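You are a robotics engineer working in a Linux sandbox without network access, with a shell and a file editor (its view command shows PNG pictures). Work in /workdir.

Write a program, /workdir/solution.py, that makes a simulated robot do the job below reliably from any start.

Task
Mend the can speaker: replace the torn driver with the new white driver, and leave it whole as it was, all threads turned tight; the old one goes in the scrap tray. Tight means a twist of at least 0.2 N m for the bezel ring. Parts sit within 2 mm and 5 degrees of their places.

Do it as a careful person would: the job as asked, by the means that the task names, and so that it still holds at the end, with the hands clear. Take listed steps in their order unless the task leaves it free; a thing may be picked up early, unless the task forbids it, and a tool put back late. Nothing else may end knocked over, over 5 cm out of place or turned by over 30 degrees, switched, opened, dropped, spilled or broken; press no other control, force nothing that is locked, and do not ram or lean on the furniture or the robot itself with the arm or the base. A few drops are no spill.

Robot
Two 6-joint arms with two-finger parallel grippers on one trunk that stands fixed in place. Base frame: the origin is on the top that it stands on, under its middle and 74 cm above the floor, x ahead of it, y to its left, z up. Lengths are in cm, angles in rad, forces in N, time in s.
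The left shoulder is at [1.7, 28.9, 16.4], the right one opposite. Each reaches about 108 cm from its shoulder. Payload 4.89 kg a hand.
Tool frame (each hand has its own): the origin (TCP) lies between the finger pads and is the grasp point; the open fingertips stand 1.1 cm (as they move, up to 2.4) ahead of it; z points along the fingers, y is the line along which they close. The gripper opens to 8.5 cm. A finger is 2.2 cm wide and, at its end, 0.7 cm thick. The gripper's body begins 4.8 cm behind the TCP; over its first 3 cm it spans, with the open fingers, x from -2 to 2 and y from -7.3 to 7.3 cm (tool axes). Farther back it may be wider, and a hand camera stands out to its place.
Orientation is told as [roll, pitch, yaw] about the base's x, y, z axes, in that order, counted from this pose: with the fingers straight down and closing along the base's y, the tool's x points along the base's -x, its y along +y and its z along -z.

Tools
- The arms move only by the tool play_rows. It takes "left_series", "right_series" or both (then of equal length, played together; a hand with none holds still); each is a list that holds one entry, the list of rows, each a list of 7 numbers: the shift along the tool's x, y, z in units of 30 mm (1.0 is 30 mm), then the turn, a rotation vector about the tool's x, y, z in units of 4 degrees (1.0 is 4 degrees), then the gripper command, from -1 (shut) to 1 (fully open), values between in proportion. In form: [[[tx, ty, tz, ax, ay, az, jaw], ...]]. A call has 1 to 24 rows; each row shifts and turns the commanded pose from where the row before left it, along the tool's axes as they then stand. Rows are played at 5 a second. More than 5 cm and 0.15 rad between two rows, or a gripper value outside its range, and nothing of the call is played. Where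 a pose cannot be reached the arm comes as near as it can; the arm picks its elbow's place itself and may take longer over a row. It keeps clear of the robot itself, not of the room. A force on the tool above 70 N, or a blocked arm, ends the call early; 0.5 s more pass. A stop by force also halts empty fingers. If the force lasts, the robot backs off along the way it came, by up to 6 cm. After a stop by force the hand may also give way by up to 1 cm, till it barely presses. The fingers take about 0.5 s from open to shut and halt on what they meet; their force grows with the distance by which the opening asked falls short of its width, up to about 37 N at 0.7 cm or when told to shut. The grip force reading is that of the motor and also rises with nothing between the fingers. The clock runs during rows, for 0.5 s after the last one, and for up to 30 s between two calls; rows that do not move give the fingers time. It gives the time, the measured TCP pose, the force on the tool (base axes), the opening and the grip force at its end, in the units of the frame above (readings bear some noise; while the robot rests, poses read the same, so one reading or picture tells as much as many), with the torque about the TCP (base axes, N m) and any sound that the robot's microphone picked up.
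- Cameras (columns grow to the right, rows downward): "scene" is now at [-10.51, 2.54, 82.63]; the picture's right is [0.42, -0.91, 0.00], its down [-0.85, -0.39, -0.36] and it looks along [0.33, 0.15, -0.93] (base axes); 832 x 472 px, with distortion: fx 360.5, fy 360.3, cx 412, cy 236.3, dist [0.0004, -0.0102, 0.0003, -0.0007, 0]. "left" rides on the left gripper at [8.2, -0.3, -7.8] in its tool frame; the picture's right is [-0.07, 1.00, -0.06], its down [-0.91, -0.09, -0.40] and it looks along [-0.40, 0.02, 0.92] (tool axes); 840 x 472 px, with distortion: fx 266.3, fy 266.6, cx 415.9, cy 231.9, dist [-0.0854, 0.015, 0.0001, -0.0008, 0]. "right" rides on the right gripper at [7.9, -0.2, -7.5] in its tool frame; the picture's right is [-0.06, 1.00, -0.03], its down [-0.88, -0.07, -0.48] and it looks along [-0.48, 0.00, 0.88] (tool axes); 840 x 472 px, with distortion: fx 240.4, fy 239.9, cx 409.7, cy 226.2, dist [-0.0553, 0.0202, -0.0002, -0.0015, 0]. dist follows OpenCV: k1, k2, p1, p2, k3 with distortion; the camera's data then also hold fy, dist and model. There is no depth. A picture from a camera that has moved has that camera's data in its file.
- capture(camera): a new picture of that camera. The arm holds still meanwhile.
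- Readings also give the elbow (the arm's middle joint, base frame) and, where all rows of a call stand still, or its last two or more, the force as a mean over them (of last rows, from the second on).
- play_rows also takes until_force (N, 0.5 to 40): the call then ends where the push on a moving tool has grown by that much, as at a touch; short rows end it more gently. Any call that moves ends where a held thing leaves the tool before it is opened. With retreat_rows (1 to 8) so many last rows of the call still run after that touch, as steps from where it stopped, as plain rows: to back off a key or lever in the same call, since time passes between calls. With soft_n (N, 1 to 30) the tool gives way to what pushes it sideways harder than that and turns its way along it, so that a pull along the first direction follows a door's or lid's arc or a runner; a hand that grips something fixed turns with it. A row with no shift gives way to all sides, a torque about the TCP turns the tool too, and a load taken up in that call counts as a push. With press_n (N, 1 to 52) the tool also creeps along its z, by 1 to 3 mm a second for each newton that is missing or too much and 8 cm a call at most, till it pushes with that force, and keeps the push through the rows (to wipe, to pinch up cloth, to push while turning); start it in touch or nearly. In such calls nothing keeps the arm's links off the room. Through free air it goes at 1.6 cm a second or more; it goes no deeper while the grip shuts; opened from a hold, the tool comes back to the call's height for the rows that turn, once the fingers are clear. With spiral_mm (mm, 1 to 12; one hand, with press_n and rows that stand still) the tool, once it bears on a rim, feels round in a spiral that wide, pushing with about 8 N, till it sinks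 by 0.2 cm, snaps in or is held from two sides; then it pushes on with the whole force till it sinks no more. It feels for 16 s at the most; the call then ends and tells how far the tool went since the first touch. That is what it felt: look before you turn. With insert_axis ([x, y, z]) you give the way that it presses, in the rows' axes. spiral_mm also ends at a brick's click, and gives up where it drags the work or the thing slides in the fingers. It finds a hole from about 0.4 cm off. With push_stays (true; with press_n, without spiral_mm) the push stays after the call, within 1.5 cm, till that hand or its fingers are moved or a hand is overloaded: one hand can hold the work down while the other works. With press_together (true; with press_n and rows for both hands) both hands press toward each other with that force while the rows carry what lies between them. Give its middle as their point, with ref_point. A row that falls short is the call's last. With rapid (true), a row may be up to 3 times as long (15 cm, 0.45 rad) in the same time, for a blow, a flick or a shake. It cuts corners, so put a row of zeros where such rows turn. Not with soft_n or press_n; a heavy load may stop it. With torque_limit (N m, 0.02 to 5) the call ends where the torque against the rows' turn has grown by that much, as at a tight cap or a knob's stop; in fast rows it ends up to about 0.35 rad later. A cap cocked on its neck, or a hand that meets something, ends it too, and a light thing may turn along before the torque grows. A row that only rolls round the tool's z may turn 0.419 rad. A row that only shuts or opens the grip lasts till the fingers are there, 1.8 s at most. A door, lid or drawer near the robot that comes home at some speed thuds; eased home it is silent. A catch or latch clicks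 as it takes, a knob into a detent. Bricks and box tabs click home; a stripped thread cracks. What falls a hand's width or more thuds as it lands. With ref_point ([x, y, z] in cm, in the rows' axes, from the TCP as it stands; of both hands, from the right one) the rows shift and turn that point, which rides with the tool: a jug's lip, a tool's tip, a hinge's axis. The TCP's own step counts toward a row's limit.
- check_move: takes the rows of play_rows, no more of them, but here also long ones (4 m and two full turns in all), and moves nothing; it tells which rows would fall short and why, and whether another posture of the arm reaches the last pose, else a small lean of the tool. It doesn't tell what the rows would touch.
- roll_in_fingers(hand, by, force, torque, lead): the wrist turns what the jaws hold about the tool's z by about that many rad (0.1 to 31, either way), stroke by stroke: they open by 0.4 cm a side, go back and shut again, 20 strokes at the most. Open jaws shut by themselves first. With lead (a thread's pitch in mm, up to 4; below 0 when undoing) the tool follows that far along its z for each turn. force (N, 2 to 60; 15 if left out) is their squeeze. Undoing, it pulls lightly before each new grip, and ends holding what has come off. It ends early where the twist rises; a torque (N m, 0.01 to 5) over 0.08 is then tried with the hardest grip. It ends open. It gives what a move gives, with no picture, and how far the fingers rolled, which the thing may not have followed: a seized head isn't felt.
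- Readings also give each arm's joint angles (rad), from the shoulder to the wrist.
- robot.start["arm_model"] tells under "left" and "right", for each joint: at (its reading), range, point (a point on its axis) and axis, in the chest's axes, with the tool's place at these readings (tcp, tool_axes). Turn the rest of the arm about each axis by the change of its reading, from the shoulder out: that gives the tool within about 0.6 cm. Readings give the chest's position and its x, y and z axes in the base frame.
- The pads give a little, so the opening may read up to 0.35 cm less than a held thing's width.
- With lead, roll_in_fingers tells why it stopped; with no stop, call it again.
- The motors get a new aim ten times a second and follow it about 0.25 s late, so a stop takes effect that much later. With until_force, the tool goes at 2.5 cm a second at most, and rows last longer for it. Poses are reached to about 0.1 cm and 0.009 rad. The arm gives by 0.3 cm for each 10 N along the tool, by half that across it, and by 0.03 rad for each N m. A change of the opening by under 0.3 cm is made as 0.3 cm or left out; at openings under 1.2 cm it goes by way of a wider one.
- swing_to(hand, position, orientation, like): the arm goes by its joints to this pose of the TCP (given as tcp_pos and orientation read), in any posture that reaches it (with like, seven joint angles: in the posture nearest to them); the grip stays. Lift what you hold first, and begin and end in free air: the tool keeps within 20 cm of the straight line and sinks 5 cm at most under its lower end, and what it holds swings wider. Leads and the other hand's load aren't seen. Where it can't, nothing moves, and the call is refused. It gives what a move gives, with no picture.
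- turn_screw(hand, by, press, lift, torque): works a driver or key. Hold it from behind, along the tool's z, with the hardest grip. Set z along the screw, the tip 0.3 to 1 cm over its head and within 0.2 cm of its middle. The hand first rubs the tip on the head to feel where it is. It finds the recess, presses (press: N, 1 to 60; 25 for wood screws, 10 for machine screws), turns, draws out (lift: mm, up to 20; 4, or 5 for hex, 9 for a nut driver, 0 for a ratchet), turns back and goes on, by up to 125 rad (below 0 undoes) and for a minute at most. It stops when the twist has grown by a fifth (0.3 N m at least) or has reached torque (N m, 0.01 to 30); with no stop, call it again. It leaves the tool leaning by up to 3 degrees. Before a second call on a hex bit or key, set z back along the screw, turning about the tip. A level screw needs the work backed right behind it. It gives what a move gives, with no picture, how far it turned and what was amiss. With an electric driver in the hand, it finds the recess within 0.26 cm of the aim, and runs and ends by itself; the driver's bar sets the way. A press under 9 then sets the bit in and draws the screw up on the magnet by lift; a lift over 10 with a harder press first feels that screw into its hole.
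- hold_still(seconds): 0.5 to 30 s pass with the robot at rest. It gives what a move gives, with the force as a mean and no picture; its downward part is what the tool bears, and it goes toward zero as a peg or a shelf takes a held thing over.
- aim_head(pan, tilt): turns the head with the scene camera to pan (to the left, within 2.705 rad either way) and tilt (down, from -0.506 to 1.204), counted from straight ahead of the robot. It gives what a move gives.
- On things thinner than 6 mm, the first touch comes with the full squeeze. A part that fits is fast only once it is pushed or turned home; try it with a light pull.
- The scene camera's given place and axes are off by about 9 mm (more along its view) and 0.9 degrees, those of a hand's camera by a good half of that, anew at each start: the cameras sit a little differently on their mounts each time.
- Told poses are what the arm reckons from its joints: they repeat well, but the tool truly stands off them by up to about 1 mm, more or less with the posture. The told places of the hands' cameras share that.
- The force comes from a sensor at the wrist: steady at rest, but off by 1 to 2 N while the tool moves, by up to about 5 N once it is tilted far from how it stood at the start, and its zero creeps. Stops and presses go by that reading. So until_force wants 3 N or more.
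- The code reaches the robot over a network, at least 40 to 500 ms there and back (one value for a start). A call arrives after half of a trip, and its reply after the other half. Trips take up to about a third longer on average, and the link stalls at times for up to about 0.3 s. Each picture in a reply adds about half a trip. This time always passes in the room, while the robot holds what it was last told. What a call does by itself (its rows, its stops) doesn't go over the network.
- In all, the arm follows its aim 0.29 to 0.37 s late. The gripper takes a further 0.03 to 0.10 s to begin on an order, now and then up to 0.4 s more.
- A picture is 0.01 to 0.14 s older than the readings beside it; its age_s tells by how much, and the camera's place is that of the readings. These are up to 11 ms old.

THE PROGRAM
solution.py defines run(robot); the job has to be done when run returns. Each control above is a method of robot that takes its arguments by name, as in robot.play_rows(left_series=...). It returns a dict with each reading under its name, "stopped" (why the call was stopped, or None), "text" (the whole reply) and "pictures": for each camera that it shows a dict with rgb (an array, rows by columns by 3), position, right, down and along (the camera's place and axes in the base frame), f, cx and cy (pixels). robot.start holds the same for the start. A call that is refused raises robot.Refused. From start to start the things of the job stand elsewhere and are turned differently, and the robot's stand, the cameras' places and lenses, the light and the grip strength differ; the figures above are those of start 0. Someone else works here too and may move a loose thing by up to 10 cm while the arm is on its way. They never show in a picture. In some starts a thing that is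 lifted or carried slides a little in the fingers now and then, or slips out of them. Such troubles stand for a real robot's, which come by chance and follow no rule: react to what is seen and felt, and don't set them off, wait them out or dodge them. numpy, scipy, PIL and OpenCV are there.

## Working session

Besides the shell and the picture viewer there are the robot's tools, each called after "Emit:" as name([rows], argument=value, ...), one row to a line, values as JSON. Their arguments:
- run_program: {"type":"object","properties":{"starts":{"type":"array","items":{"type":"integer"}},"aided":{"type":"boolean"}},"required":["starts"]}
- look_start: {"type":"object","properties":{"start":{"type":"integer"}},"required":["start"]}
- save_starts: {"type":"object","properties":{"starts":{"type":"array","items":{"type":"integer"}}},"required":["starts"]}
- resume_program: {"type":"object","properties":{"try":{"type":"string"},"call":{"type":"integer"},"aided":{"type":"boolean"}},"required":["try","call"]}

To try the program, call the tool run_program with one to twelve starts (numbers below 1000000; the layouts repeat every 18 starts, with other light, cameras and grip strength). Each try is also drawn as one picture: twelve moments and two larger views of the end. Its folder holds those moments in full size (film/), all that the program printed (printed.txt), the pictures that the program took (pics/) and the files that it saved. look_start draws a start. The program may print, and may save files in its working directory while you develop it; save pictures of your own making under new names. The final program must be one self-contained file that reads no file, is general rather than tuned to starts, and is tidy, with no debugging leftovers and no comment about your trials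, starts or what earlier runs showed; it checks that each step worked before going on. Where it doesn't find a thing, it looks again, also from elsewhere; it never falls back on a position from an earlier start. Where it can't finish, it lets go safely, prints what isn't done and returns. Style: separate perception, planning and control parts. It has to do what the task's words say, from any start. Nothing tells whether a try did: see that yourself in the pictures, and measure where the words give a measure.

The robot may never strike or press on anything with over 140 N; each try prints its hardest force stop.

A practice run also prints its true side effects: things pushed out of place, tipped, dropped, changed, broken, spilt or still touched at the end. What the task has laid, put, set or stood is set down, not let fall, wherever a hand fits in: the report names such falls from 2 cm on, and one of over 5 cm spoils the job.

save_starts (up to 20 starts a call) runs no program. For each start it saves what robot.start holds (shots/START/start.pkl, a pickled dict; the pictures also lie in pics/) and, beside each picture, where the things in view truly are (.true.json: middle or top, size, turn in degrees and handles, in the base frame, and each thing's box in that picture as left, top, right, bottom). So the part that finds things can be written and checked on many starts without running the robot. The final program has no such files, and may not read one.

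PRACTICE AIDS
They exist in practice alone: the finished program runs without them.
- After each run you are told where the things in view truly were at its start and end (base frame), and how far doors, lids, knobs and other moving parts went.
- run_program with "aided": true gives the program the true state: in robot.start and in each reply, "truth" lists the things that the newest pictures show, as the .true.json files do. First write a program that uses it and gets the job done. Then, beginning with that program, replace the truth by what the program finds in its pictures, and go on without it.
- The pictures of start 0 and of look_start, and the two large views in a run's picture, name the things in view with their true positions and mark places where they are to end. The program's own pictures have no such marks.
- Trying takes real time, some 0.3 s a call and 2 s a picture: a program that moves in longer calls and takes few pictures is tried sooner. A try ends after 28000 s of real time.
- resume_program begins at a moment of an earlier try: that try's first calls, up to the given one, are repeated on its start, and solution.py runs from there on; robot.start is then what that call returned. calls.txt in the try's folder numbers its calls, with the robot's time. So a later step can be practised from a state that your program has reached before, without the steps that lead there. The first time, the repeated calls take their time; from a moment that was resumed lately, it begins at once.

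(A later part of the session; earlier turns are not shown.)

```bash
cd /workdir && ls src && wc -l src/*.py && cat build.sh && cat src/0_head.py src/1_robot.py src/2_things.py
```

```text
0_head.py
1_robot.py
2_things.py
3_see.py
4_plan.py
4b_grasp.py
5_control.py
6_skills.py
7_job.py
dev_log.py
dev_probe.py
dev_survey.py
dev_truth.py
   33 src/0_head.py
  163 src/1_robot.py
  186 src/2_things.py
  250 src/3_see.py
  142 src/4_plan.py
  192 src/4b_grasp.py
  108 src/5_control.py
  358 src/6_skills.py
  173 src/7_job.py
   95 src/dev_log.py
    5 src/dev_probe.py
   21 src/dev_survey.py
   14 src/dev_truth.py
 1740 total
#!/bin/bash
cd /workdir; cat $(ls src/[0-9]*.py | LC_ALL=C sort) > solution.py
for f in "$@"; do cat src/dev_$f.py >> solution.py; done
python3 -m pyflakes solution.py 2>/dev/null | head; python3 -c "compile(open('solution.py').read(),'s','exec')"; wc -l solution.py
"""Mend the can speaker: swap its torn driver for the white one.

Lengths are in cm, angles in rad, forces in N and torques in N m.  A hand's pose is the array
[x, y, z, yaw, tilt] of its TCP: the fingers always close along a level line, and a positive tilt
leans the hand toward the yaw direction with its camera on the upper side.
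"""
from contextlib import suppress
from dataclasses import dataclass, field, replace
from functools import partial

import cv2
import numpy as np
from scipy.optimize import least_squares
from scipy.spatial.transform import Rotation

SIDES = ("left", "right")
OTHER = {"left": "right", "right": "left"}
UP = np.array([0.0, 0.0, 1.0])
DEG = np.pi / 180


class Failure(Exception):
    """A step did not work."""


class Blocked(Failure):
    """A hand could not go on from this pose."""

    def __init__(self, side, pose, reason):
        super().__init__(f"the {side} hand was held up ({reason})")
        self.side, self.pose = side, pose


# ======================================================================================
# Model of the robot
# ======================================================================================

FULL_OPENING = 8.5
FINGERS_DOWN = np.diag([-1.0, 1.0, -1.0])
MIRROR = {"left": np.array([1.0, 1.0, 1.0]), "right": np.array([1.0, -1.0, 1.0])}
SHOULDER = np.array([6.0, 42.0, 16.4])
UPPER_ARM, FOREARM, WRIST_OFFSET, WRIST_LINK, HAND_LENGTH = 42.5, 39.2, 13.4, 10.0, 24.2
JOINT_RANGE = np.array([[-2.8, 2.8], [-1.5, 1.8], [0.3, 2.8], [-1.0, 4.6], [0.3, 2.8], [-2.95, 2.95]])
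LINK_RADII = (9.4, 7.0, 7.5, 6.5, 5.3, 5.0, 5.0, 4.6)
LINK_BALLS = (3, 3, 9, 4, 10, 4, 4, 4)
LINK_OF_BALL = np.repeat(np.arange(len(LINK_BALLS)), LINK_BALLS)


def dot(a, b):
    return np.sum(a * b, axis=-1)


def distance(a, b):
    """How far apart two places are on the table."""
    return np.linalg.norm(a[..., :2] - b[..., :2], axis=-1)


def heading(angle):
    """Level unit vectors that point along the given angles."""
    return np.stack([np.cos(angle), np.sin(angle), np.zeros_like(angle, dtype=float)], axis=-1)


def tool_axes(poses):
    """The tool's x, y and z axes as columns, for one pose or many."""
    return Rotation.from_euler("ZY", np.asarray(poses)[..., 3:5]).as_matrix() @ FINGERS_DOWN


def shifted(poses, shift):
    return poses + np.asarray(shift) @ np.eye(3, 5)


def fingertip_reach(opening):
    """How far the fingertips stand ahead of the TCP; they swing on an arc as the jaws move."""
    swing = 0.6556 - (FULL_OPENING - opening) / 11.43
    return 1.1 + 5.45 * (np.sqrt(1 - swing ** 2) - 0.755)


def joint_angles(side, poses):
    """Elbow-up inverse kinematics; NaN where a pose is out of reach."""
    axes = tool_axes(poses)
    x, z = axes[:, :, 0] * MIRROR[side], axes[:, :, 2] * MIRROR[side]
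    wrist = poses[:, :3] * MIRROR[side] - HAND_LENGTH * z - SHOULDER
    with np.errstate(invalid="ignore"):
        pan = np.arctan2(wrist[:, 1], wrist[:, 0])
        pan += np.arcsin(WRIST_OFFSET / np.hypot(wrist[:, 0], wrist[:, 1]))
        ahead = heading(pan)
        pitch = np.arctan2(-dot(z, ahead), -z[:, 2])
        link = np.cos(pitch)[:, None] * ahead - np.sin(pitch)[:, None] * UP
        end = wrist - WRIST_LINK * link
        out, high = dot(end, ahead), end[:, 2]
        elbow = np.arccos((out ** 2 + high ** 2 - UPPER_ARM ** 2 - FOREARM ** 2) / (2 * UPPER_ARM * FOREARM))
        lift = np.arctan2(out, high) - np.arctan2(FOREARM * np.sin(elbow), UPPER_ARM + FOREARM * np.cos(elbow))
        bend = np.arccos(-dot(z, np.cross(UP, ahead)))
        roll = np.arctan2(dot(x, np.cross(z, link)), -dot(x, link))
    return np.c_[-pan, lift, elbow, lift + elbow - pitch, bend, roll]


def unwound(side, poses):
    """The same poses with the yaw counted as the wrist winds, so that they can be blended."""
    joints = np.nan_to_num(joint_angles(side, poses))
    wound = (joints[:, 5] - joints[:, 0]) * MIRROR[side][1]
    result = poses.copy()
    result[:, 3] += 2 * np.pi * np.round((wound - poses[:, 3]) / (2 * np.pi))
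    return result


def hand_balls(opening):
    """Balls [x, y, z, radius] in the tool frame that cover the gripper and its camera."""
    tip, half = fingertip_reach(opening), opening / 2
    one_side = [[x, half + 0.7, tip - back, 0.7] for back in (0.7, 1.65, 2.6, 3.6) for x in (-0.5, 0.5)]
    one_side += [[0, half + 0.7, tip - 5, 1.5], [0, half + 2.1, tip - 5.4, 1.5],
                 [0, half / 2 + 3.7, tip / 2 - 7, 1.5], [0, half / 7 + 5, tip - 9.9, 1.5],
                 [0, half / 3 + 1.3, -6.4, 2.1], [0, 2.6, -8.8, 2.3],
                 [-4.3, 0.8, -9, 1.45], [-4.3, 0.8, -11, 1.45]]
    middle = [[0, 0, -6.6, 2.1], [0, 0, -10.6, 3.8], [0, 0, -13, 3.9], [8.5, -0.2, -9, 1.9], [5.8, 0, -10.3, 1.2]]
    return np.vstack([one_side, np.array(one_side) * [1, -1, 1, 1], middle])


def arm_balls(side, poses, carried):
    """Centres (pose, ball, xyz) and radii of balls that cover an arm and the balls it carries."""
    joints = joint_angles(side, poses)
    axes = tool_axes(poses)
    ahead = heading(-joints[:, 0])
    inward = np.cross(ahead, UP)

    def pitched(angle):
        return np.sin(angle)[:, None] * ahead + np.cos(angle)[:, None] * UP

    upper = pitched(joints[:, 1])
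    fore = pitched(joints[:, 1] + joints[:, 2])
    link = pitched(joints[:, 1] + joints[:, 2] - joints[:, 3] + np.pi / 2)
    along = axes[:, :, 2] * MIRROR[side]
    shoulder = np.broadcast_to(SHOULDER, ahead.shape)
    elbow = shoulder + 0.7 * inward + UPPER_ARM * upper
    wrist1 = elbow + FOREARM * fore
    wrist2 = wrist1 + 12.7 * inward
    wrist3 = wrist2 + WRIST_LINK * link
    links = [(shoulder - 12 * UP, shoulder + UP),
             (shoulder + 5 * inward, shoulder + 15 * inward),
             (shoulder + 15 * inward - 2.5 * upper, shoulder + 15 * inward + UPPER_ARM * upper),
             (elbow + inward, elbow + 12 * inward),
             (elbow + 3 * fore, wrist1 - 2 * fore),
             (wrist1 - 2 * inward, wrist2 - 3 * inward),
             (wrist2 - 2 * link, wrist3 - 2 * link),
             (wrist3 - 2 * along, wrist3 + 8 * along)]
    centres = [np.linspace(a, b, count, axis=1) * MIRROR[side] for (a, b), count in zip(links, LINK_BALLS)]
    centres.append(poses[:, None, :3] + carried[:, :3] @ axes.transpose(0, 2, 1))
    return np.concatenate(centres, axis=1), np.r_[np.repeat(LINK_RADII, LINK_BALLS), carried[:, 3]]


@dataclass
class Hand:
    """A hand's pose and opening, with balls in its tool frame that cover what it holds."""
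    pose: np.ndarray
    opening: float = FULL_OPENING
    load: np.ndarray = field(default_factory=lambda: np.zeros((0, 4)))

    def balls(self):
        return np.vstack([hand_balls(self.opening), self.load])


def outside(excess):
    """Signed distance from a solid, given the excess over its half size along each axis."""
    return np.linalg.norm(np.maximum(excess, 0), axis=-1) + np.minimum(excess.max(axis=-1), 0)


@dataclass
class Box:
    centre: np.ndarray
    half: np.ndarray
    axes: np.ndarray = field(default_factory=lambda: np.eye(3))

    def distance(self, points):
        return outside(np.abs((points - self.centre) @ self.axes) - self.half)


@dataclass
class Cylinder:
    foot: np.ndarray
    radius: float
    height: float
    axis: np.ndarray = field(default_factory=UP.copy)

    def distance(self, points):
        along = (points - self.foot) @ self.axis
        across = np.linalg.norm(points - self.foot - along[..., None] * self.axis, axis=-1)
        return outside(np.stack([across - self.radius, np.abs(along - self.height / 2) - self.height / 2], -1))


MAST = (Cylinder(np.array([0, 0, -1.0]), 6.5, 2.0),
        Cylinder(np.zeros(3), 5.7, 8.0),
        Box(np.array([-2.0, 0, 9.2]), np.array([10.2, 2.8, 1.5])),
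        Cylinder(np.array([0, 0, 10.0]), 2.5, 75.0, np.array([-0.21, 0, 0.978])),
        Cylinder(np.array([-13.0, 0, 76.0]), 8.0, 14.0))


# ======================================================================================
# Models of the things.  A thing's place is the array [x, y, z, yaw, scale] of its foot.
# ======================================================================================

@dataclass(frozen=True)
class Rim:
    """A circular edge with more of a colour cue inside than outside (less, if weight < 0).

    It shows at the height `near` where the wall faces the camera and at `far` elsewhere;
    NaN stands for a side on which it does not show.
    """
    radius: float
    near: float
    far: float
    cue: str
    weight: float = 1.0


@dataclass(frozen=True, eq=False)
class Round:
    """An upright round part, at scale 1."""
    name: str
    radius: float
    height: float
    rims: tuple
    seat: float = 0.0          # height of its foot in the whole speaker
    grip_height: float = 0.0   # where the pads press on it
    tip_height: float = 0.0    # how far down the fingertips may reach
    most_tilt: float = 0.25    # how far the hand may lean as it grips
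    headroom: float = 3.4      # how far the hand has to rise from its grip to be clear
    colourless: bool = False   # whether its rim is white or grey
    bore: float = 3.85         # opening at which both fingertips land on its top
    proud: float = 0.0         # how far above its seat it rests when it is only laid on

    def edges(self, places, eye, count):
        outward = heading(np.linspace(0, 2 * np.pi, count, endpoint=False))
        foot, scale = places[:, None, :3], places[:, None, 4:]
        facing = ((eye - places[:, :3]) @ outward.T)[..., None] / scale
        for rim in self.rims:
            height = np.where(facing > rim.radius, rim.near, rim.far)
            yield foot + scale * (rim.radius * outward + height * UP), outward, rim.cue, rim.weight

    def solid(self, place):
        return Cylinder(place[:3], self.radius * place[4], self.height * place[4])


@dataclass(frozen=True, eq=False)
class Panel:
    """A rectangular face whose middle is at the given height; it may lean up toward its yaw."""
    name: str
    length: float
    width: float
    height: float
    cue: str
    lean: float = 0.0
    spots: tuple = ()          # round prints on it: (along, across, radius, cue)
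    wall: float = 0.0          # how far its sides reach down from the face

    @property
    def radius(self):
        return np.hypot(self.length, self.width) / 2

    def axes(self, yaw):
        along = np.cos(self.lean) * heading(yaw) + np.sin(self.lean) * UP
        return along, heading(yaw + np.pi / 2)

    def edges(self, places, eye, count):
        along, across = self.axes(places[:, None, 3])
        foot, scale = places[:, None, :3], places[:, None, 4:]
        spread = np.linspace(-0.42, 0.42, count // 4)[:, None]
        for outward, depth, side in ((along, self.length, across * self.width), (across, self.width, along * self.length)):
            for sign in (-1, 1):
                points = foot + scale * (self.height * UP + sign * outward * depth / 2 + spread * side)
                points[..., 2] -= self.wall * (dot(eye - points, sign * outward) > 0)
                yield points, sign * outward, self.cue, 1.0
        angles = np.linspace(0, 2 * np.pi, count // 4, endpoint=False)[:, None]
        outward = np.cos(angles) * along + np.sin(angles) * across
        for up, aside, radius, cue in self.spots:
            yield foot + scale * (self.height * UP + up * along + aside * across + radius * outward), outward, cue, 1.0

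    def solid(self, place):
        along, across = self.axes(place[3])
        normal = np.cross(along, across)
        half = np.array([self.length, self.width, 2 * self.height]) * place[4] / 2
        return Box(place[:3] + half[2] * (UP - normal), half, np.c_[along, across, normal])


def driver(name, cue):
    return Round(name, 2.18, 2.6, (Rim(1.82, 2.58, 2.58, cue, -1.0),), seat=3.9, grip_height=2.3, tip_height=1.95)


WHITE_DRIVER = replace(driver("white driver", "white"), most_tilt=0.65, colourless=True)
TORN_DRIVER = driver("torn driver", "orange")
BRASS_DRIVER = driver("brass driver", "light")
GRILLE = Round("grille", 2.39, 1.3, seat=6.2, grip_height=0.5, tip_height=0.15, colourless=True, bore=0.0, rims=(
    Rim(2.38, 0.93, 0.93, "any"), Rim(1.8, 1.28, 1.28, "any", 0.4), Rim(1.57, 1.3, 1.3, "light", -0.3)))
RING = Round("bezel ring", 2.79, 2.4, seat=5.1, grip_height=1.6, tip_height=0.3, proud=0.36, rims=(
    Rim(2.74, 0.0, 2.4, "orange"), Rim(1.93, 2.4, np.nan, "orange", -1.0)))
CAN = Round("can", 2.75, 5.7, grip_height=4.0, tip_height=1.0, most_tilt=0.9, headroom=6.2, rims=(
    Rim(2.75, 0.0, np.nan, "teal"),))
CAN_FOOT = replace(CAN, grip_height=2.2, tip_height=0.6, headroom=8.2)
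CAN_NECK = Rim(2.42, 5.05, np.nan, "teal", -1.0)
CAN_BORE = Rim(1.78, 5.65, 5.05, "teal")
RING_LIP = Rim(1.93, np.nan, 7.5, "orange", -1.0)
TRAY = Panel("scrap tray", 12.0, 9.8, 1.9, "yellow", wall=1.9)
TRAY_FLOOR = 0.4
BOARD = Panel("spares board", 17.0, 17.0, 0.9, "light")
LEAFLET = Panel("leaflet", 28.6, 40.5, 12.8, "white", lean=60 * DEG, spots=(
    (-8.2, -13.4, 4.9, "orange"), (-6.7, 12.8, 2.0, "orange"), (-10.0, -0.5, 2.9, "teal"),
    (3.2, 13.2, 3.8, "teal"), (1.8, -0.2, 2.3, "teal"), (1.6, -13.2, 2.2, "teal")))


def can_with(parts):
    """The can with the given parts stacked on it, as one shape."""
    rims = (*CAN.rims, RING_LIP if RING in parts else CAN_NECK)
    if not parts:
        return replace(CAN, rims=(*rims, CAN_BORE))
    top = parts[-1]
    raised = (replace(rim, near=rim.near + top.seat, far=rim.far + top.seat) for rim in top.rims)
    return replace(CAN, height=top.seat + top.height, rims=(*rims, *raised))


SPEAKER = can_with([TORN_DRIVER, GRILLE, RING])
MENDED = [WHITE_DRIVER, GRILLE, RING]
PARTS = (RING, TORN_DRIVER, WHITE_DRIVER, GRILLE)
LOOSE_THINGS = (TRAY, BOARD, CAN, *PARTS, BRASS_DRIVER)
TIGHT = 0.2
THREAD_TURN, THREAD_LEAD = 620 * DEG, 0.2 / (2 * np.pi)


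@dataclass
class World:
    """What is known about the things.

    `stack` lists the parts on the can; one that also has a place of its own is not properly seated.
    `snags` are the occasions on which a hand was held up by something that the model lacks.
    """
    table: float = 0.0
    scale: float = 1.03
    front_edge: np.ndarray = None
    places: dict = field(default_factory=dict)
    stack: list = field(default_factory=lambda: [TORN_DRIVER, GRILLE, RING])
    snags: list = field(default_factory=list)

    def shape(self, thing):
        return can_with(self.stack) if thing is CAN else thing

    def seat(self, part):
        return shifted(self.places[CAN], part.seat * self.scale * UP)

    def place(self, thing):
        return self.places[thing] if thing in self.places else self.seat(thing)

    def remove(self, part):
        self.places.pop(part, None)
        self.stack = [other for other in self.stack if other is not part]

    def resize(self, table, scale):
        """Takes over better figures for the table's height and the size of the speaker's parts."""
        for thing, place in self.places.items():
            place[2] += table - self.table
            place[4] = scale if isinstance(thing, Round) else place[4]
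        self.table, self.scale = table, scale

    def solids(self, without=()):
        return [self.shape(thing).solid(place) for thing, place in self.places.items()
                if thing not in (*without, *self.stack)]

    def support(self, place, among=(CAN, TRAY, BOARD)):
        """The thing that a foot at this place stands on, or None for the table."""
        for thing in among:
            if thing in self.places:
                point = np.r_[place[:2], self.places[thing][2] + 0.3]
                if thing.solid(self.places[thing]).distance(point) < 0:
                    return thing
        return None

    def standing(self, spot):
        """The place of a part that stands at this spot, on the table or on what lies there."""
        rise = {None: 0.0, TRAY: TRAY_FLOOR, BOARD: BOARD.height}[self.support(spot, (TRAY, BOARD))]
        return np.array([spot[0], spot[1], self.table + rise, 0.0, self.scale])

    def moved(self, thing, place):
        return replace(self, places={**self.places, thing: place})
```

```bash
cd /workdir && cat src/3_see.py
```

```text
# ======================================================================================
# Perception
# ======================================================================================

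LIKELY, CERTAIN = 0.35, 0.6


def colour_cues(rgb):
    """Maps that rise by about one or more across the edge of a thing of that colour."""
    red, green, blue = cv2.split(np.log(rgb + 8))
    light = (red + green + blue) / 3
    redness = np.log(np.maximum(rgb[..., 0] - rgb[..., 1], 0) + 10)
    return {"orange": np.minimum(red - green, green - blue) / 0.5 + redness,
            "teal": (np.minimum(green, blue) - red) / 0.4,
            "yellow": (green - blue - np.abs(red - green)) / 0.4,
            "light": light / 0.4,
            "white": (2 * blue - light) / 0.5,
            "any": cv2.GaussianBlur(cv2.merge([light, 3 * (red - green), 3 * (green - blue)]), (0, 0), 1.0) / 0.06}


class View:
    """A picture with its camera; `fix` is the mount's error as a turn and a shift in camera axes."""

    def __init__(self, picture, fix=np.zeros(6)):
        self.lens = picture
        self.rgb = cv2.GaussianBlur(np.asarray(picture["rgb"], np.float32), (0, 0), 0.6)
        self.cues = colour_cues(self.rgb)
        told_axes = np.array([picture["right"], picture["down"], picture["along"]], float).T
        self.axes = told_axes @ Rotation.from_rotvec(fix[:3]).as_matrix()
        self.eye = np.array(picture["position"], float) + told_axes @ fix[3:]

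    def project(self, points):
        x, y, depth = np.moveaxis(((points - self.eye) @ self.axes).astype(np.float32), -1, 0)
        depth = np.where(depth > 0.35 * np.hypot(x, y), depth, np.float32(np.nan))
        x, y = x / depth, y / depth
        k1, k2, p1, p2, k3 = map(float, self.lens.get("dist", np.zeros(5)))
        r2 = x * x + y * y
        stretch = 1 + r2 * (k1 + r2 * (k2 + r2 * k3)) + 2 * (p1 * y + p2 * x)
        return (self.lens["cx"] + self.lens["f"] * (x * stretch + p2 * r2),
                self.lens["cy"] + self.lens.get("fy", self.lens["f"]) * (y * stretch + p1 * r2))

    def sample(self, image, points):
        """The image's values at the points; NaN where they are out of the picture."""
        columns, rows = (np.nan_to_num(pixels, nan=-9).astype(np.float32) for pixels in self.project(points))
        return cv2.remap(image, columns, rows, cv2.INTER_LINEAR, borderValue=(np.nan,) * 3)

    def change(self, image, points, step):
        return self.sample(image, points - step) - self.sample(image, points + step)

    def contrast(self, cue, points, step):
        """From -1 to 1: how the cue falls across an edge, or for "any" how edge-like the picture is there."""
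        across = self.change(self.cues[cue], points, step)
        if cue != "any":
            return np.tanh(across)
        along = self.change(self.cues[cue], points, np.cross(UP, step))
        return (dot(across, across) - dot(along, along)) / (dot(across, across) + dot(along, along) + 1)

    def likeness(self, shape, places, reach):
        """For each place, how well the colours on both sides of the shape's edges agree: up to 1."""
        total = weights = 0
        for points, outward, cue, weight in shape.edges(places, self.eye, 32):
            total += weight * np.nan_to_num(self.contrast(cue, points, reach * outward)).mean(axis=1)
            weights += abs(weight) * np.isfinite(points[..., 2]).mean(axis=1)
        return total / np.maximum(weights, 1e-6)

    def stain(self, shape, place):
        """How much yellower than under any lamp the rim of a white or grey shape would be at this place."""
        if isinstance(shape, Panel) or not shape.colourless:
            return 0.0
        rim = 0.92 * shape.radius * heading(np.linspace(0, 2 * np.pi, 40)) + shape.rims[0].far * UP
        red, _, blue = np.nan_to_num(self.sample(self.rgb, place[:3] + place[4] * rim[None]))[0].T + 8
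        return max(np.median(np.log(red / blue)) - 0.27, 0.0)


def lattice(spread, step):
    """All combinations of whole steps within plus or minus the spread."""
    counts = np.floor(np.asarray(spread) / step + 1e-6)
    axes = [np.arange(-count, count + 1) for count in counts]
    return np.stack(np.meshgrid(*axes, indexing="ij"), axis=-1).reshape(-1, len(counts)) * step


def scan(view, shape, guess, spread, reach):
    """Likeness of the shape on a lattice of places round the guess."""
    step = reach * np.array([1, 1, 1, 1 / shape.radius, 0.5 / shape.radius])
    places = guess + lattice(spread, step)
    chunks = np.array_split(places, 1 + len(places) // 1000)
    return places, np.concatenate([view.likeness(shape, chunk, reach) for chunk in chunks])


def peaks(places, scores, count):
    """The best few places that lie well apart."""
    for _ in range(count):
        best = places[np.argmax(scores)]
        yield best
        scores = np.where(distance(places, best) < 3, -np.inf, scores)


def match(view, shape, guess, spread, reach):
    places, scores = scan(view, shape, guess, spread, reach)
    return places[np.argmax(scores)], scores.max()


def edge_offsets(view, shape, place, window):
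    """Points of the shape's sharp edges, their outward directions and how far out each edge shows."""
    steps = np.linspace(-window, window, 41)
    pixel = 0.7 * np.linalg.norm(place[:3] + shape.height * UP - view.eye) / view.lens["f"]
    found = []
    for points, outward, cue, weight in shape.edges(place[None], view.eye, 120):
        probes, step = points[0][:, None] + steps[:, None] * outward[:, None], pixel * outward[:, None]
        agrees = 0 if cue == "any" else np.tanh(3 * weight * view.change(view.cues[cue], probes, step))
        strength = np.nan_to_num(np.linalg.norm(view.change(view.rgb, probes, step), axis=-1) * (1 + agrees))
        best = strength.argmax(axis=1)
        clear = (strength.max(axis=1) > 12) & (best > 0) & (best < len(steps) - 1)
        found.append((points[0][clear], outward[clear], steps[best[clear]]))
    return [np.concatenate(column) for column in zip(*found)]


def pinpoint(view, shape, place, free_height=False):
    """Fits a round shape to the sharp edges near it; also tells how many edge points agree."""
    for window in (0.3, 0.18, 0.12):
        points, outward, offsets = edge_offsets(view, shape, place, window)
        rays = points - view.eye
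        slopes = np.c_[outward[:, :2], -free_height * dot(outward, rays) / rays[:, 2]]
        shift = np.zeros(3)
        for tolerance in np.geomspace(window, 0.025, 8):
            weights = 1 / (1 + ((offsets - slopes @ shift) / tolerance) ** 2)
            shift = np.linalg.solve(slopes.T * weights @ slopes + 0.01 * np.eye(3), slopes.T * weights @ offsets)
        place = shifted(place, shift)
    return place, np.sum(np.abs(offsets - slopes @ shift) < 0.05)


def look(view, shape, place, spread=1.0, free_height=False):
    """A round shape's exact place if it shows near the given one, else None."""
    place, score = match(view, shape, place, [spread, spread, spread * free_height, 0, 0], 0.16)
    return pinpoint(view, shape, place, free_height)[0] if score > LIKELY else None


def is_hidden(view, places, solids):
    """For each place, whether a solid stands on it or close before it in the line of sight."""
    rays = view.eye - places[:, :3]
    probes = places[:, :3] + np.array([0.5, 2.0, 4.0, 6.0])[:, None, None] * rays / rays[:, 2:]
    return sum((solid.distance(probes).min(axis=0) < 0.5 for solid in solids), np.zeros(len(places))) > 0


def find(views, shape, guess, spread, least_score, solids=()):
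    """Searches an area, except where the solids hide it, and blends the views that show the shape."""
    flat = isinstance(shape, Panel)
    coarse, fine = (1.2, 0.45) if flat else (0.3, 0.2)
    nearby = [2.4, 2.4, 0, flat * 1.4 / shape.radius, 0.07 if flat else 0.1]
    best_score, best_fits = least_score, None
    for view in views:
        places, scores = scan(view, shape, guess, spread, coarse)
        likely = scores > 0.3 * least_score
        scores[likely] *= ~is_hidden(view, places[likely], solids)
        for peak in peaks(places, scores, 1 if flat else 5):
            fits = []
            for other in views:
                place, score = match(other, shape, peak, nearby, fine)
                fits.append((place, score * ~is_hidden(other, place[None], solids)[0] - 2 * other.stain(shape, place)))
            if max(score for _, score in fits) > best_score:
                best_score, best_fits = max(score for _, score in fits), fits
    if best_fits is None:
        return None
    return np.mean([place for place, score in best_fits if score > 0.75 * best_score], axis=0)


def find_leaflet(view, table):
    """The leaflet stands facing the work, either beyond it or behind the mast."""
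    for x, yaw in ((38.0, 0.0), (-20.0, np.pi)):
        place = find([view], LEAFLET, np.array([x, 0, table, yaw, 1]), [15, 25, 0, 0.6, 0], 0.25)
        if place is not None:
            return place
    return None


def find_front_edge(views, world):
    """The table's front edge as [x at y = 0, slope]: the clearest line beyond all that stands on it."""
    lines = np.array([35.0, 0.0]) + lattice([25, 0.4], np.array([0.5, 0.02]))
    for thing, place in world.places.items():
        lines = lines[lines @ [1, place[1]] > min(place[0] + 0.6 * thing.radius, 55)]
    ys = np.linspace(-35, 35, 60)
    points = np.stack(np.broadcast_arrays(lines[:, :1] + lines[:, 1:] * ys, ys, world.table), axis=-1)
    contrast = 0
    for view in views:
        before, beyond = (np.log(view.sample(view.rgb, points + [step, 0, 0]) + 8) for step in (-1.5, 1.5))
        change = np.nan_to_num(before - beyond)
        tint = change - 0.75 * change.mean(axis=-1, keepdims=True)
        contrast += np.linalg.norm(np.median(tint, axis=1), axis=-1)
    return lines[np.argmax(contrast)]


def find_on_table(views, world, thing, near=None):
    """Searches for a thing near a place, or all over the table."""
    shape = world.shape(thing)
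    middle, spread = ((15, 0), (24, 45)) if near is None else (near[:2], (15, 15))
    if isinstance(shape, Panel):
        return find(views, shape, np.r_[middle, world.table, 0, 1], [*spread, 0, np.pi / 2, 0], CERTAIN)
    solids = [*MAST, *world.solids(without=(thing, TRAY, BOARD))]
    place = find(views, shape, np.r_[middle, world.table + 0.3, 0, world.scale], [*spread, 0, 0, 0.07], CERTAIN, solids)
    return None if place is None else world.standing(place)


def find_in_tray(views, world):
    """Where something dark lies in the tray, whichever way up; None if the tray is empty."""
    tray = TRAY.solid(world.places[TRAY])
    points = tray.centre + lattice([*tray.half[:2] - 1.3, 0], 0.25) @ tray.axes.T
    shades = [np.nan_to_num(view.sample(view.rgb, points[None]))[0, :, 1] for view in views]
    dark = np.all([shade < 0.5 * np.percentile(shade, 70) for shade in shades], axis=0)
    return world.standing(points[dark].mean(axis=0)) if dark.mean() > 0.04 else None


def is_in_place(views, world, thing):
    """Whether the thing still shows where it was seen or left last."""
    if thing not in world.places:
        return False
    reach, least = (0.45, CERTAIN) if isinstance(thing, Panel) else (0.2, LIKELY)
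    return any(match(view, world.shape(thing), world.places[thing], [0.6, 0.6, 0, 0, 0], reach)[1] > least
               for view in views)


def sighting(view, shape, place):
    """What solve_mounts needs to know of one picture of the whole speaker; None if it does not show."""
    place = look(view, shape, place, 2.9, free_height=True)
    if place is None:
        return None
    return view.eye, view.axes, ((place[:3] - view.eye) / place[4] + shape.height * UP) @ view.axes


def solve_mounts(sightings, top, scale):
    """The hand cameras' mount errors, with the speaker's top and scale, from each hand's sightings.

    A sighting is the camera's told place and axes and the top as seen in these axes at scale 1.
    """
    def misfit(unknown):
        hands = unknown[4:].reshape(2, 3, 3)
        terms = [(hands / np.array([[0.008], [0.5], [0.06]])).ravel()]
        for side, (turn, shift, arm_error) in zip(SIDES, hands):
            for eye, axes, seen in sightings[side]:
                error = ((unknown[:3] + arm_error - eye) @ axes - shift) @ Rotation.from_rotvec(turn).as_matrix()
                error -= unknown[3] * seen
                depth_error = seen * (error @ seen) / (seen @ seen)
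                terms.append((error - 0.75 * depth_error) / (0.002 * np.linalg.norm(seen)))
        return np.concatenate(terms)

    result = least_squares(misfit, np.r_[top, scale, np.zeros(18)], loss="soft_l1")
    if min(map(len, sightings.values())) < 4 or np.sum(np.abs(result.fun) > 10) > 3:
        raise Failure("the pictures of the speaker do not agree")
    return dict(zip(SIDES, result.x[4:].reshape(2, 9)[:, :6])), result.x[:3], result.x[3]
```

```bash
cd /workdir && cat src/4_plan.py src/4b_grasp.py src/5_control.py
```

```text
# ======================================================================================
# Planning
# ======================================================================================

ROOM = Box(np.array([9.0, 0.0, 50.0]), np.array([41.0, 56.0, 100.0]))
REST = {side: np.array([30.0, 16.0 * MIRROR[side][1], 36.0, 0.0, 0.5]) for side in SIDES}
ASIDE = {side: np.array([7.0, 5.0 * MIRROR[side][1], 60.0, -1.2 * MIRROR[side][1], 0.0]) for side in SIDES}
OUTLOOKS = [(side, np.array([x, y * MIRROR[side][1], z, yaw * MIRROR[side][1], tilt]))
            for x, y, z, yaw, tilt in ((24, 4, 30, -0.6, 0.4), (30, 26, 31, 0.3, 0.4), (36, 12, 34, 0, 0.0))
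            for side in SIDES]
TRAVEL_GAP, GRASP_GAP = 1.5, 0.55
YAWS = np.arange(-180, 180, 5) * DEG
TILTS = np.array([0, 12, -12, 24, -24, 35, 50]) * DEG
HOLDING_TILTS = np.array([68, 63, 58]) * DEG
TURNING_TILT = -20 * DEG


@dataclass
class Space:
    """What one hand has to keep clear of."""
    side: str
    table: float
    solids: list
    other: Hand
    snags: list

    def gaps(self, poses, hand):
        """Clearance of the arm from each obstacle (columns) at each pose (rows)."""
        poses = np.atleast_2d(poses)
        joints = joint_angles(self.side, poses)
        valid = np.all((joints > JOINT_RANGE[:, 0]) & (joints < JOINT_RANGE[:, 1]), axis=1)
        result = np.full((len(poses), len(self.solids) + len(MAST) + 5), -np.inf)
        others = arm_balls(OTHER[self.side], self.other.pose[None], self.other.balls())
        for rows in np.array_split(np.flatnonzero(valid), 1 + len(poses) // 200):
            if len(rows) == 0:
                continue
            centres, radii = arm_balls(self.side, poses[rows], hand.balls())
            columns = [solid.distance(centres) for solid in (*self.solids, *MAST)]
            columns += [-ROOM.distance(centres), ball_distance(centres, *others)]
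            columns = [column - radii for column in columns]
            moving = slice(LINK_BALLS[0], None)
            columns.append(centres[:, :, 2] - radii - self.table)
            columns = [column[:, moving].min(axis=1) for column in columns]
            result[rows] = np.stack([*columns, self_gap(centres, radii), self.snag_gap(poses[rows])], axis=1)
        return result

    def snag_gap(self, poses):
        gap = np.full(len(poses), 100.0)
        for snag in self.snags:
            if snag.side == self.side:
                gap = np.minimum(gap, pose_distance(unwound(self.side, poses), snag.pose) - 3.5)
        return gap

    def gap(self, poses, hand):
        return self.gaps(poses, hand).min(axis=1)

    def least_gap(self, stages, hand):
        """The least clearance over the stages of each of many motions; blocked ones are not followed up."""
        least = np.full(len(stages[0]), np.inf)
        for poses in stages:
            clear = least > GRASP_GAP
            if clear.any():
                least[clear] = np.minimum(least[clear], self.gap(poses[clear], hand))
        return least


def ball_distance(points, centres, radii):
    """Distance of points (pose, point, xyz) from the nearest of the balls (pose, ball, xyz)."""
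    squared = dot(points, points)[:, :, None] + dot(centres, centres)[:, None, :]
    squared = squared - 2 * points @ centres.transpose(0, 2, 1)
    return (np.sqrt(np.maximum(squared, 0)) - radii).min(axis=2)


def self_gap(centres, radii):
    """Clearance of wrist and hand from their own arm, beyond the margins that the robot itself keeps."""
    link = np.r_[LINK_OF_BALL, np.full(len(radii) - len(LINK_OF_BALL), len(LINK_BALLS))]
    hand = link == len(LINK_BALLS)
    pairs = ((link >= 5, link <= 2, 0.0), (hand, (link == 1) | (link == 2), 2.1), (hand, link == 4, 4.0))
    return np.min([(ball_distance(centres[:, far], centres[:, near], radii[near] + margin) - radii[far]).min(axis=1)
                   for far, near, margin in pairs], axis=0)


def pose_distance(a, b):
    return np.linalg.norm((np.asarray(a) - b) * [1, 1, 1, 14, 24], axis=-1)


class Router:
    """Finds a clear way of straight legs between two poses of one hand."""

    def __init__(self, space, hand, goal):
        self.space, self.hand = space, hand
        self.start, self.goal = unwound(space.side, np.array([hand.pose, goal]))
        self.needed = np.minimum(space.gaps([self.start, self.goal], hand).min(axis=0) - 0.1, TRAVEL_GAP)

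    def is_clear(self, a, b):
        poses = np.linspace(a, b, 2 + int(pose_distance(a, b) / 0.8))
        jumps = np.abs(np.diff(joint_angles(self.space.side, poses), axis=0))
        return bool(np.all(jumps < 0.2)) and all(np.all(self.space.gaps(some, self.hand) > self.needed)
                                                 for some in (poses[::6], poses))

    def simple_ways(self):
        yield [self.start, self.goal]
        for rise in (0, 2, 4, 7, 11, 16, 22):
            above = np.array([self.start, self.goal])
            above[:, 2] = above[:, 2].max() + rise
            yield [self.start, *above, self.goal]

    def simple_way(self):
        return next((way for way in self.simple_ways() if all(map(self.is_clear, way, way[1:]))), None)

    def searched_way(self):
        """Grows random trees from both ends until they meet."""
        random = np.random.default_rng(0)
        yaws = (self.start[3], self.goal[3])
        low, high = [2, -35, 8, min(yaws) - 1.5, -0.5], [42, 35, 45, max(yaws) + 1.5, 1.0]
        trees = [[[self.start]], [[self.goal]]]
        for turn in range(2500):
            aim, reached = random.uniform(low, high), []
            for tree, stride in ((trees[turn % 2], random.uniform(3, 20)), (trees[1 - turn % 2], np.inf)):
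                branch = min(tree, key=lambda way: pose_distance(way[-1], aim))
                aim = branch[-1] + (aim - branch[-1]) * min(1, stride / pose_distance(branch[-1], aim))
                if not self.is_clear(branch[-1], aim):
                    break
                tree.append(branch + [aim])
                reached.append(aim)
            if len(reached) == 2:
                return trees[0][-1] + trees[1][-1][-2::-1]
        raise Failure(f"there is no clear way for the {self.space.side} hand")

    def shortened(self, way):
        result, here = [way[0]], 0
        while here < len(way) - 1:
            here = next((to for to in range(len(way) - 1, here + 1, -1) if self.is_clear(way[here], way[to])), here + 1)
            result.append(way[here])
        return result

    def way(self):
        if not np.all(np.isfinite(self.needed)):
            raise Failure(f"a pose is out of the {self.space.side} arm's reach")
        return self.simple_way() or self.shortened(self.searched_way())


def grasp_poses(part, place, yaws, tilt):
    """Poses in which the pads lie on the part and the fingertips stay above what is under it."""
    scale = place[4]
    room = (part.grip_height - part.tip_height) * scale - 1.1 * abs(np.sin(tilt))
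    ahead = fingertip_reach(2 * part.radius * scale) - np.clip(room / np.cos(tilt), 0.35, 1.1)
    poses = np.stack(np.broadcast_arrays(*place[:3] + part.grip_height * scale * UP, yaws, tilt), axis=-1)
    return shifted(poses, -ahead * tool_axes(poses)[..., 2])


def approach(part, poses):
    """The way in to a grasp: a pose to look from, one just clear of the part, and the grasp."""
    near = shifted(poses, part.headroom * UP)
    return [shifted(near, 2.2 * UP + 2.5 * heading(poses[..., 3])), near, poses]


def clear_opening(part, scale):
    return 2 * part.radius * scale + 1.3


def load_balls(shape, place, pose):
    """Balls in the tool frame that cover a round thing held in the given pose."""
    ring = (shape.radius * place[4] - 0.7) * heading(np.arange(8) * np.pi / 4)
    points = np.vstack([ring + height * UP for height in (0.7, shape.height * place[4] - 0.7)])
    return np.c_[(place[:3] + points - pose[:3]) @ tool_axes(pose), np.full(len(points), 0.9)]


def grasp_costs(world, side, idle, part, place, tilt):
    """How cramped the grasp is at each of YAWS, with the other hand in the idle pose; inf if blocked."""
    spared = [world.support(place), CAN if part is CAN_FOOT else part]
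    space = Space(side, world.table - 0.6, world.solids(without=spared), Hand(idle), world.snags)
    hand = Hand(REST[side], clear_opening(part, world.scale))
    lookout, near, grasp = approach(part, grasp_poses(part, place, YAWS, tilt))
    gaps = space.least_gap([grasp, lookout, near, (near + grasp) / 2], hand)
    return np.where(gaps > GRASP_GAP, 1 / np.clip(gaps, GRASP_GAP, 2.5), np.inf)


@dataclass
class Carry:
    """How one hand takes a part and where it leaves it, while the other waits in the idle pose."""
    side: str
    idle: np.ndarray
    tilt: float
    target: np.ndarray
    cost: float
    yaw_from: float = 0.0
    yaw_to: float = 0.0


def with_best_yaws(carry, world, part, held):
    """The carry with its best pair of yaws; the can has to arrive turned as the target is."""
    source = held.place if held else world.place(part)
    wound_from, wound_to = (unwound(carry.side, grasp_poses(part, place, YAWS, carry.tilt))[:, 3]
                            for place in (source, carry.target))
    if held:
        wound_from, cost_from = held.pose[3:4], np.zeros(1)
    else:
        cost_from = 0.15 * np.abs(wound_from) + grasp_costs(world, carry.side, carry.idle, part, source, carry.tilt)
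    turn = wound_to - wound_from[:, None]
    costs = cost_from[:, None] + grasp_costs(world, carry.side, carry.idle, part, carry.target, carry.tilt)
    costs += 0.3 * np.abs(turn)
    if part is CAN:
        costs[np.abs(source[3] + turn - carry.target[3]) > 11 * DEG] = np.inf
    i, j = np.unravel_index(np.argmin(costs), costs.shape)
    return replace(carry, yaw_from=wound_from[i], yaw_to=wound_to[j], cost=carry.cost + costs[i, j])


def plan_carry(world, part, targets, held=None, tilts=TILTS):
    """The easiest way to bring the part to one of the targets, which come in order of preference."""
    sides, tilts = ([held.side], held.pose[4:]) if held else (SIDES, tilts[np.abs(tilts) < part.most_tilt])
    options = [Carry(side, idle[OTHER[side]], tilt, target, 0.05 * rank + 4 * abs(tilt) + 0.7 * (idle is ASIDE))
               for rank, target in enumerate(targets) for side in sides for tilt in tilts for idle in (REST, ASIDE)]
    best, least = None, np.inf
    for option in sorted(options, key=lambda carry: carry.cost):
        if option.cost + 1.0 < least:
            carry = with_best_yaws(option, world, part, held)
            if carry.cost < least:
                best, least = carry, carry.cost
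    return best


def free_spots(world, part, near, gap):
    """Places on the bare table or well inside the board where the part can stand, nearest first."""
    points = np.array([17.0, 0.0, world.table + 0.3]) + lattice([16, 28, 0], np.array([2.0, 2.0, 1.0]))
    radius = part.radius * world.scale
    free = points[:, 0] + radius + 2.5 < world.front_edge[0] + world.front_edge[1] * points[:, 1]
    for solid in (*MAST, *world.solids(without=(part, BOARD))):
        free &= solid.distance(points) > radius + gap
    if BOARD in world.places:
        board = BOARD.solid(world.places[BOARD])
        beyond = replace(board, half=board.half + 20 * UP).distance(points)
        free &= (beyond if part is CAN else np.abs(beyond)) > radius + 0.8
    order = np.argsort(distance(points[free], near))
    return [world.standing(point) for point in points[free][order]]


def tray_spots(world):
    tray = world.places[TRAY]
    return [world.standing(tray[:3] + along * heading(tray[3])) for along in (0, -1.2, 1.2, -2.4, 2.4)]


@dataclass
class Vise:
    """One hand holds the can from the side while the other turns the ring between two yaws."""
    holder: str
    tilt: float
    yaw: float
    low: float
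    high: float
    cost: float


def longest_run(flags):
    """First and last index of the longest run of true flags."""
    bounds = np.flatnonzero(np.diff(np.r_[False, flags, False])).reshape(-1, 2)
    first, end = max(bounds, key=lambda run: run[1] - run[0], default=(0, 1))
    return [first, end - 1]


def plan_vise(world):
    options = []
    for holder in SIDES:
        for tilt in HOLDING_TILTS:
            costs = grasp_costs(world, holder, REST[OTHER[holder]], CAN_FOOT, world.place(CAN), tilt)
            for yaw, cost in zip(YAWS[np.isfinite(costs)], costs[np.isfinite(costs)]):
                hold = Hand(grasp_poses(CAN_FOOT, world.place(CAN), yaw, tilt), 2 * CAN.radius * world.scale)
                space = Space(OTHER[holder], world.table, world.solids(without=(CAN,)), hold, world.snags)
                poses = grasp_poses(RING, world.seat(RING), yaw + np.arange(-45, 46, 5) * DEG, TURNING_TILT)
                hand = Hand(poses[0], clear_opening(RING, world.scale))
                gaps = space.least_gap([poses, approach(RING, poses)[1]], hand)
                low, high = poses[longest_run(gaps > GRASP_GAP), 3]
                if high - low > 39 * DEG:
                    options.append(Vise(holder, tilt, yaw, low, high, cost + 2 / (high - low)))
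    return min(options, key=lambda vise: vise.cost, default=None)


def work_cost(world):
    """How cramped the work on the can is where it stands."""
    vise = plan_vise(world)
    carry = vise and plan_carry(replace(world, stack=[TORN_DRIVER]), TORN_DRIVER, tray_spots(world))
    return vise.cost + 0.2 * carry.cost if carry else np.inf


def plan_work_spot(world):
    """The carry that brings the can to a spot with more room for both hands, if that is worth it."""
    here = world.place(CAN)
    best, least = None, work_cost(world)
    for spot in free_spots(world, CAN, here, 1.5):
        spot[3] = here[3]
        trouble = 0.5 + 0.07 * distance(spot, here)
        if trouble + 2.2 > least:
            break
        cost = trouble + work_cost(world.moved(CAN, spot))
        carry = cost < least and plan_carry(world, CAN, [spot])
        if carry:
            best, least = carry, cost
    return best


def plan_viewpoints(space, hand, point, count):
    """Poses that show a point to the hand's camera in ways as unlike as there is room for."""
    turns = np.array([[*point, yaw, tilt] for yaw in np.arange(-75, 76, 15) * DEG for tilt in (-0.3, 0.2, 0.7)])
    spots = np.array([[1.5, 0, 5], [5, -6, 6], [5, 6, 6], [9, 0, 5], [1, 0, 13]])
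    poses = np.vstack([shifted(turns, -tool_axes(turns) @ spot) for spot in spots])
    traits = np.c_[poses[:, 3:], np.repeat(spots, len(turns), axis=0) / 9]
    novelty = np.where(space.gap(poses, hand) > 2.2, np.inf, 0.0)
    chosen = []
    while len(chosen) < count and novelty.any():
        best = np.argmax(novelty)
        novelty[best] = 0.0
        if Router(space, hand, poses[best]).simple_way():
            chosen.append(unwound(space.side, poses[[best]])[0])
            novelty = np.minimum(novelty, np.linalg.norm(traits - traits[best], axis=1))
    return sorted(chosen, key=lambda pose: pose[3])


@dataclass
class Grip:
    """A part in a hand, given by the hand's pose and the part's place at one moment."""
    side: str
    part: Round
    pose: np.ndarray
    place: np.ndarray

    def place_at(self, pose):
        foot = pose[:3] + tool_axes(pose) @ tool_axes(self.pose).T @ (self.place[:3] - self.pose[:3])
        return np.r_[foot, self.place[3] + pose[3] - self.pose[3], self.place[4]]

    def pose_for(self, target, yaw):
        pose = np.array([0, 0, 0, yaw, self.pose[4]])
        return shifted(pose, target[:3] - self.place_at(pose)[:3])


# ======================================================================================
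# Control
# ======================================================================================

SEATED, CAN_LIFT = 0.18, 1.7
SEAT_SEARCH = ((0, 0), (0, 0), (0.14, 0), (-0.14, 0), (0, 0.14), (0, -0.14), (0.28, 0), (-0.28, 0))


class Rig:
    """The robot's motions, touch and cameras."""

    def __init__(self, robot):
        self.robot = robot
        self.readings = dict(robot.start)
        self.asked_opening = {side: min(self.opening(side), FULL_OPENING) for side in SIDES}

    def frame(self, side):
        turn = Rotation.from_euler("xyz", self.readings[f"{side}_orientation"]).as_matrix()
        return np.array(self.readings[f"{side}_tcp_pos"], float), turn @ FINGERS_DOWN

    def pose(self, side):
        point, axes = self.frame(side)
        pose = np.r_[point, np.arctan2(-axes[0, 1], axes[1, 1]), np.arctan2(axes[2, 0], -axes[2, 2])]
        return unwound(side, pose[None])[0]

    def opening(self, side):
        return float(self.readings[f"{side}_gripper_width"])

    def is_squeezing(self, side):
        return self.opening(side) > self.asked_opening[side] + 1.5

    def jaw(self, side):
        return 2 * self.asked_opening[side] / FULL_OPENING - 1

    def force(self, side):
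        return np.array(self.readings[f"{side}_force"], float)

    def twist(self, side):
        return float(self.readings[f"{side}_moment"][2])

    def picture(self, camera):
        return self.robot.capture(camera=camera)["pictures"][camera]

    def aim_head(self, pan, tilt):
        self.readings.update(self.robot.aim_head(pan=pan, tilt=tilt))

    def play(self, side, rows, **limits):
        """Plays the rows; tells why they were stopped, or None."""
        for some in np.array_split(np.array(rows), (len(rows) + 23) // 24):
            try:
                reply = self.robot.play_rows(**{f"{side}_series": [some.tolist()]}, **limits)
            except self.robot.Refused as refusal:
                raise Failure(f"a move was refused ({refusal})") from refusal
            self.readings.update(reply)
            if reply["stopped"]:
                return reply["stopped"]
        return None

    def rows_through(self, side, poses, start=None):
        """One row for each pose, counted from the start pose or else from where the hand is."""
        point, axes = self.frame(side) if start is None else (start[:3], tool_axes(start))
        rows = []
        for pose, next_axes in zip(poses, tool_axes(poses)):
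            turn = Rotation.from_matrix(axes.T @ next_axes).as_rotvec()
            parts = 1 + int(np.linalg.norm(turn) / 0.145)
            rows += parts * [[*(pose[:3] - point) @ axes / (3 * parts), *turn / (4 * DEG * parts), self.jaw(side)]]
            point, axes = pose[:3], next_axes
        return rows

    def follow(self, side, way, step=3.0, **limits):
        """Goes along straight legs, by the given step a row, and pauses at their corners."""
        poses = []
        for a, b in zip(way, way[1:]):
            count = int(max(np.linalg.norm(b[:3] - a[:3]) / step, np.linalg.norm(b[3:] - a[3:]) / 0.13)) + 1
            poses += poses[-1:] + list(np.linspace(a, b, count + 1)[1:])
        return self.play(side, self.rows_through(side, poses), **limits)

    def move(self, side, way, step=3.0, **limits):
        """Goes from where the hand is through the given poses, and has to arrive."""
        way = unwound(side, np.array([self.pose(side), *way]))
        stopped = self.follow(side, way, step, **limits)
        if stopped or pose_distance(self.pose(side), way[-1]) > 1.5:
            raise Blocked(side, self.pose(side), stopped or "it fell short")

    def settle(self, side, pose):
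        for _ in range(3):
            if np.linalg.norm(self.pose(side)[:3] - pose[:3]) > 0.04:
                self.move(side, [pose])

    def rise(self, side, height, step=1.0):
        self.move(side, [shifted(self.pose(side), height * UP)], step)

    def touch(self, side, depth):
        """Sinks gently until the hand bears on something; tells its height there, or -inf."""
        start = self.pose(side)
        if not self.follow(side, [start, shifted(start, -depth * UP)], 0.18, until_force=3.5):
            return -np.inf
        self.rise(side, -0.2)
        return self.pose(side)[2]

    def grip(self, side, opening):
        """Drives the jaws toward the opening; tells the opening that they reach."""
        if abs(opening - self.asked_opening[side]) > 0.15:
            self.asked_opening[side] = opening
            self.play(side, [[0, 0, 0, 0, 0, 0, self.jaw(side)]])
        return self.opening(side)
```

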